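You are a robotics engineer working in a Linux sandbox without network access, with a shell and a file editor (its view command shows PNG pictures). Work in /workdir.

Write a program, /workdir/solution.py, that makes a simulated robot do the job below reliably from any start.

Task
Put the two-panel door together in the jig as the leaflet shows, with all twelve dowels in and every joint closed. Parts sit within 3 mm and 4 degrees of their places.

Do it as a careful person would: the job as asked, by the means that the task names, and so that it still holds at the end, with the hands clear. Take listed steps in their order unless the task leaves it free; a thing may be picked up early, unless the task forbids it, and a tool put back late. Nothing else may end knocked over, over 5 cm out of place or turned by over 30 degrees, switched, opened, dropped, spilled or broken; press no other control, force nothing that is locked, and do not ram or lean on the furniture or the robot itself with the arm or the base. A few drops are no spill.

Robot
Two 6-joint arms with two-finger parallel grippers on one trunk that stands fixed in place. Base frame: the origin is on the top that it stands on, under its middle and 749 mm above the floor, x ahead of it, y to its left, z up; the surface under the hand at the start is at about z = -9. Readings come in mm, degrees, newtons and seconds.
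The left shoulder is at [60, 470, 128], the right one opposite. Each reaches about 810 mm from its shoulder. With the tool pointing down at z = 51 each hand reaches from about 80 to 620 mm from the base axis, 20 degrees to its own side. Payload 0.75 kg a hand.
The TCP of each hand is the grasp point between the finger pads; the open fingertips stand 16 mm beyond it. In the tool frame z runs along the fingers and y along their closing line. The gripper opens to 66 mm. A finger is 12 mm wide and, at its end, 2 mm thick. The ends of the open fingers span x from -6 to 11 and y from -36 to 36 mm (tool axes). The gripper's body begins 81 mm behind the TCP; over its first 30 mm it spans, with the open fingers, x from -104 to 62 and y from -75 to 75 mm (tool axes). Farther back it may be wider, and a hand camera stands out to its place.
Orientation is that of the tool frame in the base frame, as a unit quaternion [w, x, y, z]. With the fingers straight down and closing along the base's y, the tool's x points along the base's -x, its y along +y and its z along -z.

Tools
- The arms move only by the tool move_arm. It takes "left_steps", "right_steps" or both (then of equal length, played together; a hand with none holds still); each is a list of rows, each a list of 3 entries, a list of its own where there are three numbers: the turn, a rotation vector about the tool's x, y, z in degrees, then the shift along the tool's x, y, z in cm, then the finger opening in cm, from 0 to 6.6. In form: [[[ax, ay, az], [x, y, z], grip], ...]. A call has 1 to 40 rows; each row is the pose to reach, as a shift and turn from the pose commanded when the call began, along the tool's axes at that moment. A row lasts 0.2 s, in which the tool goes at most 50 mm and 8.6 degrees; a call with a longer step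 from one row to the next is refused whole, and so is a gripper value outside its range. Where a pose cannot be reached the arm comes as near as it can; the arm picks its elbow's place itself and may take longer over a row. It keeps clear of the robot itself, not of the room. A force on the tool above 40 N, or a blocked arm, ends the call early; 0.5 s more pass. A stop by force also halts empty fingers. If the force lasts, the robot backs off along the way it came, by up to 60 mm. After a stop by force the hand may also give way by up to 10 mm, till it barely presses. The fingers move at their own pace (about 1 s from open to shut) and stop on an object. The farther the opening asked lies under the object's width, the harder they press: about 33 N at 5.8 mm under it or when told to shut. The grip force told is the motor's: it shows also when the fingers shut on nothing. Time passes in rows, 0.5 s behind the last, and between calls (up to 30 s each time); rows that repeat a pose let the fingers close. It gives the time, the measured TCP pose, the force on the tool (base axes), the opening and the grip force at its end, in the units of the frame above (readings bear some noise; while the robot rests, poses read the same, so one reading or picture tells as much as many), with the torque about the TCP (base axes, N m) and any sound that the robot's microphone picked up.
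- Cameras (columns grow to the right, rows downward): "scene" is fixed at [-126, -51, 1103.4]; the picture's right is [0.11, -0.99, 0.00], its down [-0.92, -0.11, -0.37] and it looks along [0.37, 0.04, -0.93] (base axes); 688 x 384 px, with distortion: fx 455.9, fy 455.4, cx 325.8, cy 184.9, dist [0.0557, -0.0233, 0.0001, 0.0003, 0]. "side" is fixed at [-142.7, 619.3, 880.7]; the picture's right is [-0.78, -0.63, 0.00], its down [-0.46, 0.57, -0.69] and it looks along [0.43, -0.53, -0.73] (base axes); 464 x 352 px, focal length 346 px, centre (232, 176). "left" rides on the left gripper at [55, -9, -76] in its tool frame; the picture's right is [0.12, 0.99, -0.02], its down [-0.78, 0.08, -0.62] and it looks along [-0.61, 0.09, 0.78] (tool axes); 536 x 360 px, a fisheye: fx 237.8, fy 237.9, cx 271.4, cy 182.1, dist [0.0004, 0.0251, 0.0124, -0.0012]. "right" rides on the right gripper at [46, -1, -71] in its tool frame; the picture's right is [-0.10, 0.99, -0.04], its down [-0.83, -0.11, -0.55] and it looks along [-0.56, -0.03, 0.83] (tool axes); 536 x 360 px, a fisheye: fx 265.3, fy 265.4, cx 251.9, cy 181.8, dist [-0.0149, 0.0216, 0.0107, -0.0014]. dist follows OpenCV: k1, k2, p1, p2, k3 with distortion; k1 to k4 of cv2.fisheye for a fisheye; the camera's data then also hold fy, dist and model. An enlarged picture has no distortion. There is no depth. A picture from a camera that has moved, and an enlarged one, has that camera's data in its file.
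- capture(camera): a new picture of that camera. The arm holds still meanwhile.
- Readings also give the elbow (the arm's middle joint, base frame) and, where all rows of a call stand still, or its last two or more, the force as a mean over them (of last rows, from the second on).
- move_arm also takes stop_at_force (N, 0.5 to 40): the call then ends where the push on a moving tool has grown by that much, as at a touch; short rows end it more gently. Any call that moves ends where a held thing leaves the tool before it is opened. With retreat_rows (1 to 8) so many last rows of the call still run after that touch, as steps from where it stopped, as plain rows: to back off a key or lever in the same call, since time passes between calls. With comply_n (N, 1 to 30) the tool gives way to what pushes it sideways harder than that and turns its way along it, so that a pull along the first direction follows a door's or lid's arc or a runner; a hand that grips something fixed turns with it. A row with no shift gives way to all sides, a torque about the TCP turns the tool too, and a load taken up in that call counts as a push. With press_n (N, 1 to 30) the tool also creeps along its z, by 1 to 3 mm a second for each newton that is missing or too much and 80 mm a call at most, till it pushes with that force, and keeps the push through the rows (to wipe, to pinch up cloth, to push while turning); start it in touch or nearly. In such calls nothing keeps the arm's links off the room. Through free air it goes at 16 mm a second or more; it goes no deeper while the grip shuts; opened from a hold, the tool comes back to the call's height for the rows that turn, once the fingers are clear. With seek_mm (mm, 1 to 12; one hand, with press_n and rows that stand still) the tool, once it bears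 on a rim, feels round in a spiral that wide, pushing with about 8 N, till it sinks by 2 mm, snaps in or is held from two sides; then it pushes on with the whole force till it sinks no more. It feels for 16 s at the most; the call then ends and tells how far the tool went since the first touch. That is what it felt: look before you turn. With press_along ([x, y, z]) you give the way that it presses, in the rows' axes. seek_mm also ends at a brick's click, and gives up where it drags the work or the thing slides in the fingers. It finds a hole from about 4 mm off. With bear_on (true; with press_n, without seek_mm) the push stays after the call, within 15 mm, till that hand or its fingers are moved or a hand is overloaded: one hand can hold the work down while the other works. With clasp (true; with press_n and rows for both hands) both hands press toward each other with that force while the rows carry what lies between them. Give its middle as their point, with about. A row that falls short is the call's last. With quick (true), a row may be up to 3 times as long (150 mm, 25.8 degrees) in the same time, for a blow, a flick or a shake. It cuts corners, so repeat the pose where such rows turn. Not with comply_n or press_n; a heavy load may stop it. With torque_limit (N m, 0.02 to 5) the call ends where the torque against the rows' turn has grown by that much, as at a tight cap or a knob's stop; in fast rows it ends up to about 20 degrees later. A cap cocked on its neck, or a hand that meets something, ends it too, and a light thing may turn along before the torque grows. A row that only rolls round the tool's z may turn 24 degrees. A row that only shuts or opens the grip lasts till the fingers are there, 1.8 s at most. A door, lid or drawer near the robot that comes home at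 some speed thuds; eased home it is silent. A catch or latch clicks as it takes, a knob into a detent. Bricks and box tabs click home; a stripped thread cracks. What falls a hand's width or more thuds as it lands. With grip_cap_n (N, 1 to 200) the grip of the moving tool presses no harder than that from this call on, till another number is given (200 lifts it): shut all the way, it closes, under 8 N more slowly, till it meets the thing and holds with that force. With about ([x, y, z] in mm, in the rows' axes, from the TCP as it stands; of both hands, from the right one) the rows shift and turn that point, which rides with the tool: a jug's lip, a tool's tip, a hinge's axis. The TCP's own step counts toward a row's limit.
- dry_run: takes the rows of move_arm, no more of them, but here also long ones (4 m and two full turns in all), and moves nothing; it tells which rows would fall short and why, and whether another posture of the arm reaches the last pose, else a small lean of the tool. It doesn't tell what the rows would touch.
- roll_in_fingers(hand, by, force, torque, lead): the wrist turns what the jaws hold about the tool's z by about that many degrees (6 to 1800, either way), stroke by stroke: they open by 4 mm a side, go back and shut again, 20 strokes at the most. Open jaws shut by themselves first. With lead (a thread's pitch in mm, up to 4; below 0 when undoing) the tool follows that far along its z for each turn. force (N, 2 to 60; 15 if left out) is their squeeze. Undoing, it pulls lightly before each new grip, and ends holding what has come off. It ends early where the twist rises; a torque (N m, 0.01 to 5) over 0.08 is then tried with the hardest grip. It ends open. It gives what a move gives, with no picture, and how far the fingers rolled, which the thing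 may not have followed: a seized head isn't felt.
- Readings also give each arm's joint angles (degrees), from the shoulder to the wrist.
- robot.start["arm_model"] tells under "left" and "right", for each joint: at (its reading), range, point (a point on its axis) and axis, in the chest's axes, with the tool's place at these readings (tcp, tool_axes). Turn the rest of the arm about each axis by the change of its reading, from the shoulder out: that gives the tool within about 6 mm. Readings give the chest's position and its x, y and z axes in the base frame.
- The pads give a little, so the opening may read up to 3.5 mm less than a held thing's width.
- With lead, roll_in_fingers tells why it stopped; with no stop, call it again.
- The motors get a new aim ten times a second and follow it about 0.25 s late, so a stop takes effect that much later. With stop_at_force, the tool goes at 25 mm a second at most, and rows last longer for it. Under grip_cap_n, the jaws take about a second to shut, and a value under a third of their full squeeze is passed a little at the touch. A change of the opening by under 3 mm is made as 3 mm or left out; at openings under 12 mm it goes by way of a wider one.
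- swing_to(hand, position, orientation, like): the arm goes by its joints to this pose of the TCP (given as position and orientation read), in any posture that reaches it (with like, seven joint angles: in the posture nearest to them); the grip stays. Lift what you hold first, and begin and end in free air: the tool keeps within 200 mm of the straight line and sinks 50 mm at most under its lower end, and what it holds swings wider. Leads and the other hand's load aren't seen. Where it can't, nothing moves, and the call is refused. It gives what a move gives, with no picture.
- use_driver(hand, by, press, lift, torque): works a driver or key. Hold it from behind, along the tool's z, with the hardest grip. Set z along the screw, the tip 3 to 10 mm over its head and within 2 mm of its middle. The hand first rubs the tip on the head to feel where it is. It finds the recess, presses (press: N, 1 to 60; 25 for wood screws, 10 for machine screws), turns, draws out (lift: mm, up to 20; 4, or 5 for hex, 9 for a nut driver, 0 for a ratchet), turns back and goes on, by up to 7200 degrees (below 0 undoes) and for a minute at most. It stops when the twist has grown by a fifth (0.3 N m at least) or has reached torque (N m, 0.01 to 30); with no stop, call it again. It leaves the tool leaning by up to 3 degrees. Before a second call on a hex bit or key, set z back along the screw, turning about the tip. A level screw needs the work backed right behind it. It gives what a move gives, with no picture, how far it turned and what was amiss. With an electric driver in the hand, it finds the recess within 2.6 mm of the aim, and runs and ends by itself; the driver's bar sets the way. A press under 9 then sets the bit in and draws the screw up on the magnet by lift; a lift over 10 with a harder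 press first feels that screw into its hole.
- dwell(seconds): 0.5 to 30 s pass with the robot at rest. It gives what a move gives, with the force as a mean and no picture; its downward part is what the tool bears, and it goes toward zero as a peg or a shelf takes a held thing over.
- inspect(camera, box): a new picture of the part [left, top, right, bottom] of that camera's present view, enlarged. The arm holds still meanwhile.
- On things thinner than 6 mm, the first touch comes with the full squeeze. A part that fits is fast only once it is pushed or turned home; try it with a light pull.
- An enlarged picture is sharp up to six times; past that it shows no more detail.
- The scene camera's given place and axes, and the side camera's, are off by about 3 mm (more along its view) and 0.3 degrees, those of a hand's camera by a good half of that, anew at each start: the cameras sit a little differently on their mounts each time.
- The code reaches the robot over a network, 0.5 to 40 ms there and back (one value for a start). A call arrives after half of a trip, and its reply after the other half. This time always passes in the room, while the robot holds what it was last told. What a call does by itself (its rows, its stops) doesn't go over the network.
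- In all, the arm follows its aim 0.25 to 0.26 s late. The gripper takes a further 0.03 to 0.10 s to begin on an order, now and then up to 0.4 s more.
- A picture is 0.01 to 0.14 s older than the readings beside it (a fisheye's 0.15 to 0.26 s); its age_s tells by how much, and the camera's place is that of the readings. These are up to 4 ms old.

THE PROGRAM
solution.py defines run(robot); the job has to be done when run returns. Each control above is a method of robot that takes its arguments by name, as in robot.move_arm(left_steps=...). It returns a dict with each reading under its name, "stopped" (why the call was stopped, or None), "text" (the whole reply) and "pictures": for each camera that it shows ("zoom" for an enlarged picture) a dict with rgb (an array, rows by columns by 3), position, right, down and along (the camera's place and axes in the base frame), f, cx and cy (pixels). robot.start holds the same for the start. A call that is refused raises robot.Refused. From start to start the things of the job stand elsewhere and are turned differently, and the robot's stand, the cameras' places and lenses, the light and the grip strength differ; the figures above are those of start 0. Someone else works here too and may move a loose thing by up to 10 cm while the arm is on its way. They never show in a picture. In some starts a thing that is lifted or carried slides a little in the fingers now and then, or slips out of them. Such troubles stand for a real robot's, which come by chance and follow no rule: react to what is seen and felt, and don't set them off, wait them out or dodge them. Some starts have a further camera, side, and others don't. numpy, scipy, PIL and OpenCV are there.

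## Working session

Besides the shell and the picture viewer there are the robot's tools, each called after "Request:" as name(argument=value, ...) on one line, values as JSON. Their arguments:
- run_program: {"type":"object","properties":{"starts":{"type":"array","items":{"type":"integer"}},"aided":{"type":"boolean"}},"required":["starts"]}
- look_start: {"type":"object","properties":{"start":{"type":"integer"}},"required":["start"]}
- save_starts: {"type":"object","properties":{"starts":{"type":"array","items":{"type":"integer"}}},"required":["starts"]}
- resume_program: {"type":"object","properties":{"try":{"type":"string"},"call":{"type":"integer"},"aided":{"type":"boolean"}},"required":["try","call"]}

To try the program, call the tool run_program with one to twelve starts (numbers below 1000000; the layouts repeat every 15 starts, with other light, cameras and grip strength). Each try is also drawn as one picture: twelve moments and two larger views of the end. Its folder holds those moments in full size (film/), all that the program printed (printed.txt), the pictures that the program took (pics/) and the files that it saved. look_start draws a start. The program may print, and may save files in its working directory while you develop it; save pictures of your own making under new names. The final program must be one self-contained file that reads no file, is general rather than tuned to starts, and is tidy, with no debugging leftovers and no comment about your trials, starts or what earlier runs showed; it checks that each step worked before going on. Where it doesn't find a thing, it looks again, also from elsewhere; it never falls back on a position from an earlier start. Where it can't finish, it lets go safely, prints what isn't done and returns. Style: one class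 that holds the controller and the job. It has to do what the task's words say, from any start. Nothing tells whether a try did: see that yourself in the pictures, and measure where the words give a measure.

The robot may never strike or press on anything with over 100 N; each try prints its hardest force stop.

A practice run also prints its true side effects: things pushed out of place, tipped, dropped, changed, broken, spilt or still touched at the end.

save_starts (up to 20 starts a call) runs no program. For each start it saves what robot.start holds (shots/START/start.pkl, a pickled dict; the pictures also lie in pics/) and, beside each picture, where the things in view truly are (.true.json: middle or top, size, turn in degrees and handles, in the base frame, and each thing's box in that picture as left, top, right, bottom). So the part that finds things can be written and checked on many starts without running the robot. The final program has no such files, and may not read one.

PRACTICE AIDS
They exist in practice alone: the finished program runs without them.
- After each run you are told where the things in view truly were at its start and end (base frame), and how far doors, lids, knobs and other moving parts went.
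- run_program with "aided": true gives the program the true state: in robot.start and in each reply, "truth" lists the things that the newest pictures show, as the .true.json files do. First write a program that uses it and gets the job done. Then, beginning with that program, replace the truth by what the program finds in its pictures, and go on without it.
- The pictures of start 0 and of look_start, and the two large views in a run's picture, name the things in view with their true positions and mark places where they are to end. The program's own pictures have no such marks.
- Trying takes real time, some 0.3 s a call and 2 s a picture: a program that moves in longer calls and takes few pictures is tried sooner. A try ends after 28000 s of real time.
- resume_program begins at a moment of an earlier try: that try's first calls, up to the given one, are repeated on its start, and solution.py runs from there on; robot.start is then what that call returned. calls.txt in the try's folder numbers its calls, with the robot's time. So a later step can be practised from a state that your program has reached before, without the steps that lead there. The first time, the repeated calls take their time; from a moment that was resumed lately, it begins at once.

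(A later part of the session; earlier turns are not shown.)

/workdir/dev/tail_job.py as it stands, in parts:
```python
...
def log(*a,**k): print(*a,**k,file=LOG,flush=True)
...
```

```bash
cd /workdir; cat > dev/s.sh <<'E'
#!/bin/bash
# s.sh RUN FROMSTEP TOSTEP : log without the stir details
awk -v a=$2 -v b=$3 '/^== /{n=$2} n>=a&&n<=b' /workdir/runs/$1/log.txt | sed -E 's/(-?[0-9]+)\/-?[0-9]+\[[-0-9.]+ [-0-9.]+ ([-0-9.]+)\]/\1:\2/g; s/ \[[-0-9. ]+\] d / d /' | grep -v '^  ' | tr '\n' ' ' | sed 's/== /\n== /g'; echo
E
chmod +x dev/s.sh; for s in 0 2 3 4 5 6; do head -1 runs/034_start$s/log.txt; done; dev/s.sh 034_start6 0 20 | cut -c1-1500
```

```text
ck45 scale 0.933 [0.94 0.93 0.91 0.94 0.88 0.94 0.9 0.96 0.92 0.88 0.92 0.92 0.91 0.94 0.97 0.88 0.97 0.95 0.95 0.92]
ck45 scale 0.965 [0.89 0.91 0.89 0.84 0.92 0.93 0.93 0.82 0.92 0.95 0.87 0.93 0.95 0.93 0.88 0.95 0.93 0.91 0.9 0.91]
ck48 scale 0.983 [0.92 0.86 0.94 0.86 0.91 0.93 0.88 0.95 0.89 0.88 0.95 0.89 0.91 0.91 0.92 0.79 0.95 0.87 0.9 0.92]
ck47 scale 0.965 [0.79 0.93 0.93 0.92 0.91 0.82 0.92 0.94 0.91 0.94 0.96 0.94 0.93 0.94 0.95 0.96 0.91 0.88 0.85 0.98]
ck45 scale 0.949 [0.89 0.92 0.92 0.89 0.94 0.93 0.94 0.77 0.9 0.64 0.91 0.95 0.89 0.97 0.97 0.92 0.94 0.91 0.81 0.92]
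ck45 scale 0.977 [0.93 0.92 0.95 0.95 0.89 0.94 0.94 0.91 0.9 0.97 0.92 0.9 0.94 0.95 0.96 0.93 0.9 0.92 0.95 0.94]
ck45 scale 0.977 [0.93 0.92 0.95 0.95 0.89 0.94 0.94 0.91 0.9 0.97 0.92 0.9 0.94 0.95 0.96 0.93 0.9 0.92 0.95 0.94]  
== 0 stile t=119  #48 take 0.97 d [-0.1 0.3 -0.3 -0.3 0 -0.] ck53  #59 hand_over 0.98 d [0.4 -0.3 -0.2 -0.3 0 0.4] ck67  #74 put 0.99 d [0 0 -0.2 -0.4 0.1 0.] feet [13.7 12.6] 0:-2.3 1:-4.4  #86 put 1.00 d [0.2 0.1 -0.3 0.1 -0.2 -0.2] feet [-5.6 -3.8] 2:12.8 2:8.3 2:4.5 2:0.3 ck93  #97 standing 0.99 d [0.1 0.5 -0.4 -0.1 0.1 0.] stands [[0.4 0 0.] [0.4 0.4 0.2]] ck97  
== 1 dowel t=218  #101 take 0.97 d [-0.2 0.3 0 -0.8 -0.1 0.] 2:3.3 2:0.3 ck113  #116 take 0.88 d [-0.2 0 0.2 0.2 0 -0.] ck121  #132 put 0.91 d [0.3 -0.4 0 -0.7 -1.6 -0.] feet [15.5 15.7] 0:-2.3 1:-2.3 3:-2.3 6:-2.4 0:-1.8 1:-2.3 3:-2.3 6:-2.4  #156 put 0.73 d [0 0.4 -0.3 0.1 1 -0.] feet [-1.4 -1.5] 0:0.5 0:0.7  #172 put 0.89 d [-0.4 0.1 1 -0.1 -0.5 -0.1] feet [8.8 8.8] 0:-0.9 1:-2.1 3:-2.1 6:-2.2 0:-1.8 1:-2. 3:-2.1 6:-2.1  #196 put 0.87 d [-1 0.2 4.9 0.7 1.3 0.] feet [4.4 4.2] 0:-0.2 0:-0.9 1:-3.2 2:13.5 4:13. 6:11.5 6:10.1 10:7.1 10:4.1 10:1.2 10:-0.6 ck220  #227 standing 0.95 d [1 -0.2 9.2 1.5 1.2 0.] stands [[1 -0.4 8.6]]  #229 take 0.94 d [0.6 -0.3 -0.5 -0.6 -0.8 -0.] 2:7.5 4:6.6 6:4.1 6:2.5 6:0.3 ck248  #253 standing 0.98 d [0.3 -0.3 6.1 1.1 2 0.1] stands [[1.3 -0.4 6.3]] 0:0.3 2:7.9 4:7.8 6:7.9 10:7.6 14:6.5 18:4. 18:2.4 18:2.4 23:2.4 27:2.4 32:2.4 ck272  #279 standing 0.93 d [-0.2 0.4 -5.6 -2.8 -2.9 0.] stands [[0.1 0.9 0.7]] ck279  
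== 2 dowel t=598  #282 take 0.93 d [-0.1 0.1 -0.1 0.2 -0.5 0.] ck289  #296 put 0.92 d [0.6 0.1 -0.5 0 -0.5 0.1] feet [16 16.] 0:0.3 0:-1. 1:-1.9 3:-3.6 2:11. 2:9.5 2:8.4 4:7. 6:4.5 6:2.5 6:0.5 ck314  #321 standing 0.97 d [0.8 -0.3 4.3 -0.2 2.7 0.1] stands [[1.4 0.4 4.7]] 0:1. 2:6. 4:5.8 6:5.9 10:5.5 14:3.6 14:1.9 14:1.9 18:1.9 23:1.9 27:1.8 32:1.8 ck344  #350 standing 0.98 d [-0.6 0 -4 -0.6 -4.1 0.] stands [[-0.6 0.5 0.7]] ck350  
== 3 dowel t=744  #353 take 0.88 d [0.1 0.2 -0.2 0.3 -0.2 0.3] ck361  #370 put 0.98 d [-0.2 0.5 1.1 -0.1 -0.4 -0.5] feet [16.5 16.6] 0:-2.3 1:-2.6 3:-2.5 6:-2.7 0:-2.6 1:-2.8 3:-2.8 6:-4.6 2:12.2 4:10.4 4:9.3 6:6.7 6:4.7 6:2.8 6:0.8 ck401  #406 standing 0.98 d [-0.9 0 5.9 -0.3 -2.7 -0.1] stands [[-0.6 0 7.]]  #410 take 0.94 d [-0.2 -0.1 -0.8 -0.9 1.1 -0.] 2:4.7 2:3.2 4:0.8 ck419  #427 standing 0.90 d [-0.2 0.9 0.9 0.2 -0.1 -0.] stands [[0.3 -0.1 1.7]] 0:0.4 2:2.7 4:2.3 6:1.7 10:1.6 14:1.6 18:1.4 23:1. 27:0.9 32:0.8 ck444  #451 standing 0.94 d [0.4 0.3 -1.2 -2.4 1.8 -0.] stands [[1.2 0.8 0.5]] ck451  
== 4 dowel t=997  #454 take 0.95 d [0.3 0 0.3 0.1 -0.2 -0.] ck461  #470 put 0.93 d [0.1 0.2 -0.3 0.1 -0.4 0.] feet [17.5 17.5] 0:-1.5 1:-2.7 3:-2.5 6:-2.8 0:-1.4 1:-2.2 3:-2.8 6:-3.3 2:13.1 4:12.2 6:10.7 10:8.2 10:5. 10:2.7 10:1.1 10:-0.3 ck498  #505 standing 0.92 d [1.4 -0.2 7.7 1.6 3 0.2] stands [[2 -1 7.4]]  #509 take 0.94 d [0 0 -0.2 -0.4 0.6 0.] 2:6.1 4:4.6 4:3.4 6:1.3 6:-0.8 ck523  #531 standing 0.94 d [0 0.3 7 -0.6 -0.9 0.2] stands [[0.3 0.3 6.2]] 0:0.1 2:7.4 4:7.3 6:7.3 10:7.2 14:7. 18:6.4 23:4.5 23:1.7 23:1.6 27:1.5 32:1.5 ck549  #555 standing 0.98 d [0.1 0.1 -5.6 -1.2 2 0.] stands [[1.1 0.7 0.6]] ck555  
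== 5 dowel t=1242  #559 take 0.88 d [0.2 0 -0.2 -0.1 -0.4 0.] ck568  #578 put 0.94 d [0.3 0.1 0.5 0.2 0.2 0.] feet [13.2 13.1] 0:-2.1 1:-2.1 3:-2.3 6:-2.6 0:-2.4 1:-2.4 3:-2.5 6:-3. 2:12.8 4:11.2 4:9.8 6:7.6 6:5.9 6:3.3 6:1.3 6:-0.3 ck607  #613 standing 0.98 d [0.3 0.1 8.8 0.7 1 0.2] stands [[0.8 0.1 8.5]]  #615 take 0.94 d [0.4 -0.2 -0.6 -0.9 -0.8 -0.] 2:6.9 4:5.1 4:2.8 4:1.3 6:-0.8 ck626  #631 standing 0.96 d [0.5 -0.4 6.4 0.5 -0.2 -0.] stands [[0.4 0.1 5.6]] 0:0.5 2:6.8 4:6.9 6:6.7 10:6.4 14:5.7 18:2.5 18:2.1 23:2.3 27:2.2 32:2. ck648  #654 standing 0.95 d [0 0.2 -4.9 -0.8 -0.3 0.] stands [[0.3 0.6 0.7]] ck654  
== 6 dowel t=1466  #658 take 0.94 d [0.1 -0.6 -1 -2.2 -0.2 -0.] ck667  #675 put 0.92 d [-0.4 0.2 0.4 1.3 2 -0.1] feet [20.4 20.2] 0:-1.1 1:-1.5 3:-3.6 2:11. 2:8.4 2:7. 4:5. 4:3.2 4:1.5 4:0.2 ck694  #700 standing 0.95 d [0.4 0.1 1.4 -0.2 0 0.] stands [[0.2 0.1 1.6]] ck700  
== 7 twin t=1585  #703 take 0.98 d [0.2 0.5 0.2 0.4 0.1 -0.8] ck708  #716 put 0.98 d [0.2 0.6 -1.8 0.6 -0.1 -0.2] feet [19.3 19.3] 0:-1.6 1:-4.2  #729 put 0.97 d [-0.3 -0.9 0.1 -0.1 0.2 0.5] feet [-4.7 -4.9] 2:6.5 2:1. ck734  #739 standing 0.98 d [-0.5 1.5 -1.1 -0.7 0.5 -0.] stands [[-0.4 2.1 -0.1]] ck739  
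== 8 rail t=1677  #741 take 0.97 d [-0.1 0.3 0.1 0.2 0 -0.1] ck745  #750 hand_over 0.94 d [-0.3 -0.2 0.7 -0.3 0.1 -0.1] ck759  #769 put 0.90 d [0.2 -0.8 -0.6 -1 0 -0.2] feet [18.8 19.2] 0:0.6 0:-1.4 1:-4.  #787 put 0.97 d [-0.8 0.8 0.4 1 0.7 -0.2] feet [-3 -3.4] 2:9.8 2:6.7 2:4.5 2:1.9 2:0.4 ck795  #803 standing 0.87 d [0.3 0.6 0 -0.3 0 0.3] stands [[-0.2 1.6 0.4]] ck803  
== 9 rail t=1858  #806 take 0.98 d [1.6 0.5 0.1 0.1 0.1 0.1] ck810  #820 put 0.95 d [-0.1 -0.1 -1 -0.3 -0.1 -0.1] feet [17.1 17.4] 0:-2.8 1:-5.8  #833 put 0.93 d [0 0.1 0.4 -0.1 0.1 0.1] feet [-5.5 -5.6] 2:5.6 2:0.5 ck838  #845 standing 0.93 d [-0.4 -1.1 0 0.8 -0.4 -0.] stands [[0.7 2 0.5]] ck845  
== 10 panel t=1969  #849 take 0.78 d [0.3 -1.8 1.4 -0.7 -2.7 -0.9] ck854  #861 hand_over 0.85 d [-0.7 -0.4 -1.2 -0.2 1.8 -0.2] ck868  #876 put 0.82 d [-4.6 0.4 -5.1 0.2 -1.5 -0.4] feet [10.4 13.8] 0:-2.5 1:-6.2  #893 put 0.92 d [-0.2 -0.2 0.8 -0.1 -0.1 0.6] feet [-6.4 -5.6] 2:4.1 2:0.5 ck899  #904 standing 0.98 d [0 0.4 -0.1 -0.5 0 0.1] stands [[-0.3 0.9 0.4]] ck904  
== 11 panel t=2105  #907 take 0.98 d [-0.3 0.1 -0.1 -0.1 0.8 0.1] ck914  #922 put 0.99 d [-0.7 0.1 1.2 0.2 0.8 -0.] feet [21.4 20.8] 0:-1.6 1:-4.9  #934 put 0.97 d [0.9 0.1 -0.3 -0.2 -0.2 -0.2] feet [-4.8 -4.7] 2:6.1 2:2.1 2:1.7 4:1.1 6:1.3 10:1.2 ck944  #950 standing 0.94 d [-0.1 -0.1 -1.1 0.2 0 0.1] stands [[-0.1 1.1 0.1]] ck950  
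== 12 dowel t=2207  #954 take 0.94 d [-0.2 -0.1 0.3 0 0.3 -0.] ck963  #972 put 0.97 d [0.4 0.1 -0.4 0.2 0 0.1] feet [24 24.] 0:-2.1 1:-2.2 3:-2.3 6:-3.7 2:16. 4:14.7 6:12.7 6:11. 6:9.9 10:7.2 10:4.5 10:1.7 10:-0.2 ck998  #1005 standing 0.84 d [0.3 -0.6 0.7 0.1 0.6 0.] stands [[-0.3 2 0.6]] ck1005  
== 13 dowel t=2348  #1007 take 0.94 d [-0.1 0 0.2 0 0.2 -0.] ck1016  #1024 put 0.97 d [0 0 0.7 0.2 -1.6 0.1] feet [21.6 21.8] 0:-1. 1:-1.2 3:-1.2 6:-2.9 2:16.6 4:15.4 6:13.8 6:12.4 10:10. 10:7. 10:4.1 10:1.5 10:0.5 ck1047  #1053 standing 0.98 d [-0.3 1 11.1 -0.6 2.3 0.3] stands [[0.7 2.5 11.6]]  #1055 take 0.94 d [0.6 0 -0.7 0 -0.8 -0.] 2:10.8 4:9.8 6:8.1 6:6.7 10:3.6 10:0.4 ck1071  #1077 standing 0.98 d [0.4 -0.5 8.4 0.3 1.6 -0.2] stands [[0.1 2 8.7]] 0:0.9 2:10.1 4:10.1 6:10.1 10:10. 14:10. 18:9.9 23:7.6 23:1.1 23:0.8 27:0.7 ck1097  #1104 standing 0.96 d [0.6 -0.1 -8.6 -1.1 -1.2 0.1] stands [[0.1 2.2 0.1]] ck1104  
== 14 dowel t=2568  #1107 take 0.94 d [-0.3 0.1 0.3 0.3 0 0.] ck1115  #1122 hand_over 0.93 d [0.3 -0.7 -0.2 -0.4 -0.1 -0.] ck1132  #1136 hand_over 0.97 d [0.1 0.4 0.7 0.2 -0.1 0.] ck1143  #1147 hand_over 0.94 d [0.4 -0.3 -0.7 -0.4 -0.2 0.] ck1154  #1158 hand_over 0.93 d [-0.1 -0.4 0.4 0.3 -0.2 -0.] ck1165  #1169 hand_over 0.94 d [0.7 -0.3 -0.3 -0.2 0.1 -0.] ck1176  #1179 hand_over 0.92 d [-0.2 -0.9 0.6 0.5 0 0.] ck1187  #1190 hand_over 0.93 d [0.1 -0.3 -0.8 -0.5 0 -0.] ck1197  #1201 hand_over 0.91 d [-0.1 -0.5 0.3 0.3 -0.1 0.] ck1211 Traceback (most recent call last): AssertionError  ck1211  
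```

```bash
cd /workdir && wc -l src/*.py dev/* && ls runs | tail -20
```

```text
   106 src/a_geom.py
   164 src/b_shapes.py
   253 src/c_vision.py
    81 src/d_survey.py
   225 src/e_arm.py
    62 src/e_grasps.py
   399 src/f_job.py
   130 src/g_plan.py
   394 src/h_work.py
    38 dev/ba.py
     2 dev/build.sh
    11 dev/ed.py
   119 dev/expA.py
    44 dev/geo.py
    48 dev/kin.py
     5 dev/lib.py
     7 dev/m.py
    23 dev/ortho.py
    20 dev/p1.py
    17 dev/plot.py
     3 dev/s.sh
    25 dev/servo.py
    31 dev/servo2.py
    54 dev/survey.py
    11 dev/t1.py
    54 dev/t2.py
    19 dev/t3.py
    25 dev/t4.py
    24 dev/t4b.py
    25 dev/t5.py
    12 dev/t6.py
     9 dev/t7.py
    24 dev/t8.py
    12 dev/t8b.py
    12 dev/t8c.py
    17 dev/t9.py
    34 dev/tail_common.py
    38 dev/tail_job.py
    17 dev/tail_servo.py
    10 dev/tail_stock.py
  2604 total
020_start1
021_start1
022_start1
023_start1
024_start1
025_start1
026_start1
027_start1
028_start1
029_start1
030_start1
031_start1
032_start1
033_start1
034_start0
034_start2
034_start3
034_start4
034_start5
034_start6
```

```bash
cd /workdir && cat src/a_geom.py src/b_shapes.py
```

```text
"""Dry-fits the two-panel door in its jig: stile, six dowels, three rails, two panels, six dowels, stile.

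Lengths are in mm and angles in radians. A pose is a 4 x 4 matrix; a twist is (shift, rotation vector).
"""
import functools
import itertools
from types import SimpleNamespace as Rec

import cv2
import numpy as np
from scipy.linalg import block_diag
from scipy.spatial import ConvexHull
from scipy.spatial.transform import Rotation

DEG = np.pi / 180
EX, EY, EZ = np.eye(3)
DOWN = np.diag([-1.0, 1.0, -1.0])


# ---------------------------------------------------------------- poses

def turn(vector):
    return cv2.Rodrigues(np.asarray(vector, float))[0]


def rx(angle):
    return turn(EX * angle)


def ry(angle):
    return turn(EY * angle)


def rz(angle):
    return turn(EZ * angle)


def pose(rotation=None, position=(0, 0, 0)):
    out = np.eye(4)
    if rotation is not None:
        out[:3, :3] = rotation
    out[:3, 3] = position
    return out


def shift(x=0.0, y=0.0, z=0.0):
    return pose(None, (x, y, z))


def inv(frame):
    return pose(frame[:3, :3].T, -frame[:3, :3].T @ frame[:3, 3])


def apply(frame, points):
    return np.asarray(points, float) @ frame[:3, :3].T + frame[:3, 3]


def twisted(frame, twist):
    return frame @ pose(turn(twist[3:]), twist[:3])


def twist_between(start, end):
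    step = inv(start) @ end
    return np.r_[step[:3, 3], Rotation.from_matrix(step[:3, :3]).as_rotvec()]


def offset_between(start, end):
    """The shift and turn from one pose to another in base axes."""
    return np.r_[end[:3, 3] - start[:3, 3], start[:3, :3] @ twist_between(start, end)[3:]]


def unit(vector):
    return vector / np.maximum(np.linalg.norm(vector, axis=-1, keepdims=True), 1e-9)


def cross_matrix(v):
    return np.array([[0, -v[2], v[1]], [v[2], 0, -v[0]], [-v[1], v[0], 0.0]])


def carried(frame):
    """Turns a twist of this frame into the same motion as a twist of its parent."""
    axes = frame[:3, :3]
    return np.block([[axes, cross_matrix(frame[:3, 3]) @ axes], [np.zeros((3, 3)), axes]])


def levelled(frame):
    return pose(rz(np.arctan2(frame[1, 0], frame[0, 0])), frame[:3, 3])


def spread(mm, degrees):
    """Standard deviations of a twist."""
    return np.r_[np.ones(3) * mm, np.ones(3) * np.asarray(degrees) * DEG]


def node(frame):
    """A pose that pictures may correct."""
    return Rec(T=np.array(frame, float))


def chained(chain):
    out = np.eye(4)
    for link in chain:
        out = out @ link.T
    return out


# ---------------------------------------------------------------- shapes

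# Nominal half sizes of the parts as they stand in the door: x along the jig, y through the door, z up.
STILE = np.array([200, 6, 21.0])
RAIL = np.array([21, 6, 90.0])
PANEL = np.array([72.5, 2.5, 94])
DOWEL = np.array([3, 3, 17.5])
HALVES = dict(stile=STILE, rail=RAIL, twin=RAIL, panel=PANEL, dowel=DOWEL)
WEIGHTS = dict(stile=1.1, rail=0.5, twin=0.5, panel=0.75, dowel=0.0)
HOLES = (10, 169, 189)
BORE, GROOVE, GROOVE_DEPTH = 3.1, 2.75, 5.0
RAIL_HOLE = 21.0
JIG_FLOOR, JIG_TOP = 8.0, 30.0


def solid(corners):
    corners = np.asarray(corners, float)
    middle = (corners.min(axis=0) + corners.max(axis=0)) / 2
    planes = np.unique(ConvexHull(corners).equations.round(5), axis=0)
    half = corners.max(axis=0) - middle
    return Rec(corners=corners, planes=planes, middle=middle, half=half, radius=np.linalg.norm(half))


def block(low, high):
    return solid(list(itertools.product(*zip(low, high))))


def line(start, end, face, other=None):
    """Points along an edge, each with the edge's direction and the normals of the faces that meet there."""
    start, end = np.array(start, float), np.array(end, float)
    length = np.linalg.norm(end - start)
    count = max(int(length / 2), 2)
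    out = np.zeros((count, 4, 3))
    out[:, 0] = start + (end - start) * ((np.arange(count) + 0.75) / (count + 0.5))[:, None]
    out[:, 1:] = (end - start) / length, face, face if other is None else other
    return out


def block_edges(low, high):
    bounds, out = np.array([low, high], float), []
    for axis in range(3):
        a, b = (axis + 1) % 3, (axis + 2) % 3
        for i, j in itertools.product((0, 1), repeat=2):
            ends = bounds.copy()
            ends[:, a], ends[:, b] = bounds[i, a], bounds[j, b]
            out.append(line(*ends, np.eye(3)[a] * (2 * i - 1), np.eye(3)[b] * (2 * j - 1)))
    return out


def hull_edges(body):
    """The edges of a convex solid."""
    on = np.abs(body.corners @ body.planes[:, :3].T + body.planes[:, 3]) < 0.01
    out = []
    for i, j in itertools.combinations(range(len(on)), 2):
        shared = np.flatnonzero(on[i] & on[j])
        if len(shared) == 2:
            out.append(line(body.corners[i], body.corners[j], *body.planes[shared, :3]))
    return out


def ring(centre, radius, up=1):
    """A hole's rim in a face across z, as four arcs."""
    angles = (np.arange(24) - 2.5) * np.pi / 12
    out = np.zeros((24, 4, 3))
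    out[:, 0] = np.c_[np.cos(angles), np.sin(angles), 0 * angles] * radius + centre
    out[:, 1] = np.c_[-np.sin(angles), np.cos(angles), 0 * angles]
    out[:, 2:] = EZ * up
    return list(out.reshape(4, 6, 4, 3))


def rod_outline(rod, eye):
    """The silhouette of a dowel that stands along z: its two sides and its chamfered ends."""
    sight = eye - rod.middle
    toward = unit(sight * [1, 1, 0])
    side = np.cross(EZ, toward)
    heights = np.linspace(-1, 1, 21)[:, None] * (rod.half - rod.taper - 0.5) * EZ
    points = [rod.middle + heights + sign * side * rod.radius for sign in (-1, 1)]
    ways = [np.tile(EZ, (21, 1))] * 2
    angles = np.linspace(-0.9, 0.9, 7)[:, None]
    for end in (-1, 1):
        slope = (sight[2] * end - rod.half) / max(np.linalg.norm(sight[:2]), 1e-6)
        outward = -toward * np.sign(slope)
        tip_shows = abs(slope) * (rod.radius - rod.tip) < rod.taper
        radius, height = (rod.tip, rod.half) if tip_shows else (rod.radius, rod.half - rod.taper)
        points.append(rod.middle + end * height * EZ + radius * (np.cos(angles) * outward + np.sin(angles) * side))
        ways.append(np.cos(angles) * side - np.sin(angles) * outward)
    return np.concatenate(points), np.concatenate(ways), np.repeat(np.arange(4), [21, 21, 7, 7])


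def make_shape(solids, edges=(), rods=(), blunt=False):
    edges = list(edges)
    return Rec(solids=solids, half=solids[0].half, rods=list(rods), blunt=blunt,
               edges=np.concatenate(edges) if edges else np.zeros((0, 4, 3)),
               lines=np.repeat(np.arange(len(edges)), [len(edge) for edge in edges]).astype(np.int64))


def plain_shape(half, marks=(), foot=False, rods=()):
    """A box about its middle or, with foot, standing on its origin."""
    low, high = -np.array(half, float), np.array(half, float)
    if foot:
        low[2], high[2] = 0, 2 * high[2]
    return make_shape([block(low, high)], block_edges(low, high) + list(marks), rods)


def stile_shape(k):
    half, marks = STILE * k, []
    for side in (-1, 1):
        marks += [arc for x in HOLES for arc in ring((side * x * k, 0, half[2]), BORE * k)]
        corners = [(side * x * k, y * GROOVE * k, half[2]) for x, y in ((16, -1), (163, -1), (163, 1), (16, 1))]
        marks += [line(corners[i - 1], corners[i], EZ) for i in range(4)]
    return plain_shape(half, marks)


def rail_shape(k, grooved):
    (x, _, z), lip, floor = RAIL * k, GROOVE * k, (RAIL[0] - GROOVE_DEPTH) * k
    edges = block_edges(-RAIL * k, RAIL * k)
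    for side in grooved:
        edges = [edge[(edge[:, 0, 0] * side < floor) | (np.abs(edge[:, 0, 1]) > lip)] for edge in edges]
        edges += [line((side * x, y, -z), (side * x, y, z), side * EX) for y in (-lip, lip)]
        for end in (-1, 1):
            notch = [(side * a, b, end * z) for a, b in ((x, -lip), (floor, -lip), (floor, lip), (x, lip))]
            edges += [line(notch[i], notch[i + 1], end * EZ) for i in range(3)]
    for side, end in itertools.product((-1, 1), repeat=2):
        edges += ring((side * HOLES[0] * k, 0, end * z), BORE * k, end)
    return make_shape([block(-RAIL * k, RAIL * k)], edges)


def panel_shape(k):
    """A board with chamfered edges, of which only the silhouette is sharp."""
    signs = np.array(list(itertools.product((-1, 1), repeat=3)))
    hull = solid(np.r_[signs * (PANEL - [2, 0, 2]), signs * (PANEL - [0, 1.1, 0])] * k)
    shape = make_shape([hull], hull_edges(hull), blunt=True)
    hull.corners = signs * PANEL * k
    return shape


def jig_shape(k):
    """A base with two chamfered cheeks and a stop at each end."""
    solids = [block(np.array([-224.5, -34.5, 0]) * k, np.array([224.5, 34.5, JIG_FLOOR]) * k)]
    for a in (-1, 1):
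        section = [(0, JIG_FLOOR), (20, JIG_FLOOR), (20, JIG_TOP), (2, JIG_TOP), (0, JIG_TOP - 5)]
        solids.append(solid(k * np.array([(a * (200.75 + 1.05 * d), y, z) for y in (-26, 26) for d, z in section])))
        for b in (-1, 1):
            solids.append(solid(k * np.array([(a * x, b * (6.2 + d), z) for x in (118, 198) for d, z in section])))
    return make_shape(solids, [edge for body in solids for edge in hull_edges(body)])


def dowel_seats(k):
    return [np.array([30 * (2.5 - i), 17 * row, 22.5]) * k for row in (1, -1) for i in range(6)]


def kit_shapes(k):
    """The shapes of a kit that is k times the nominal size. Planks and slats are stiles and rails seen from afar."""
    def rod(middle):
        return Rec(middle=middle, half=DOWEL[2] * k, radius=DOWEL[0] * k, tip=1.8 * k, taper=2.0 * k)

    tray = np.array([91.8, 32, 9]) * k
    return dict(jig=jig_shape(k), plank=plain_shape(STILE * k), stile=stile_shape(k), slat=plain_shape(RAIL * k),
                rail=rail_shape(k, [1]), twin=rail_shape(k, [-1, 1]), panel=panel_shape(k),
                dowel=make_shape([block(-DOWEL * k * [0.7, 0.7, 0.9], DOWEL * k * [0.7, 0.7, 0.9])], [], [rod(np.zeros(3))]),
                stock=plain_shape(tray, foot=True, rods=[rod(seat) for seat in dowel_seats(k)]),
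                tray=plain_shape(tray, foot=True), rack=plain_shape(np.array([85, 50, 14]) * k, foot=True))
```

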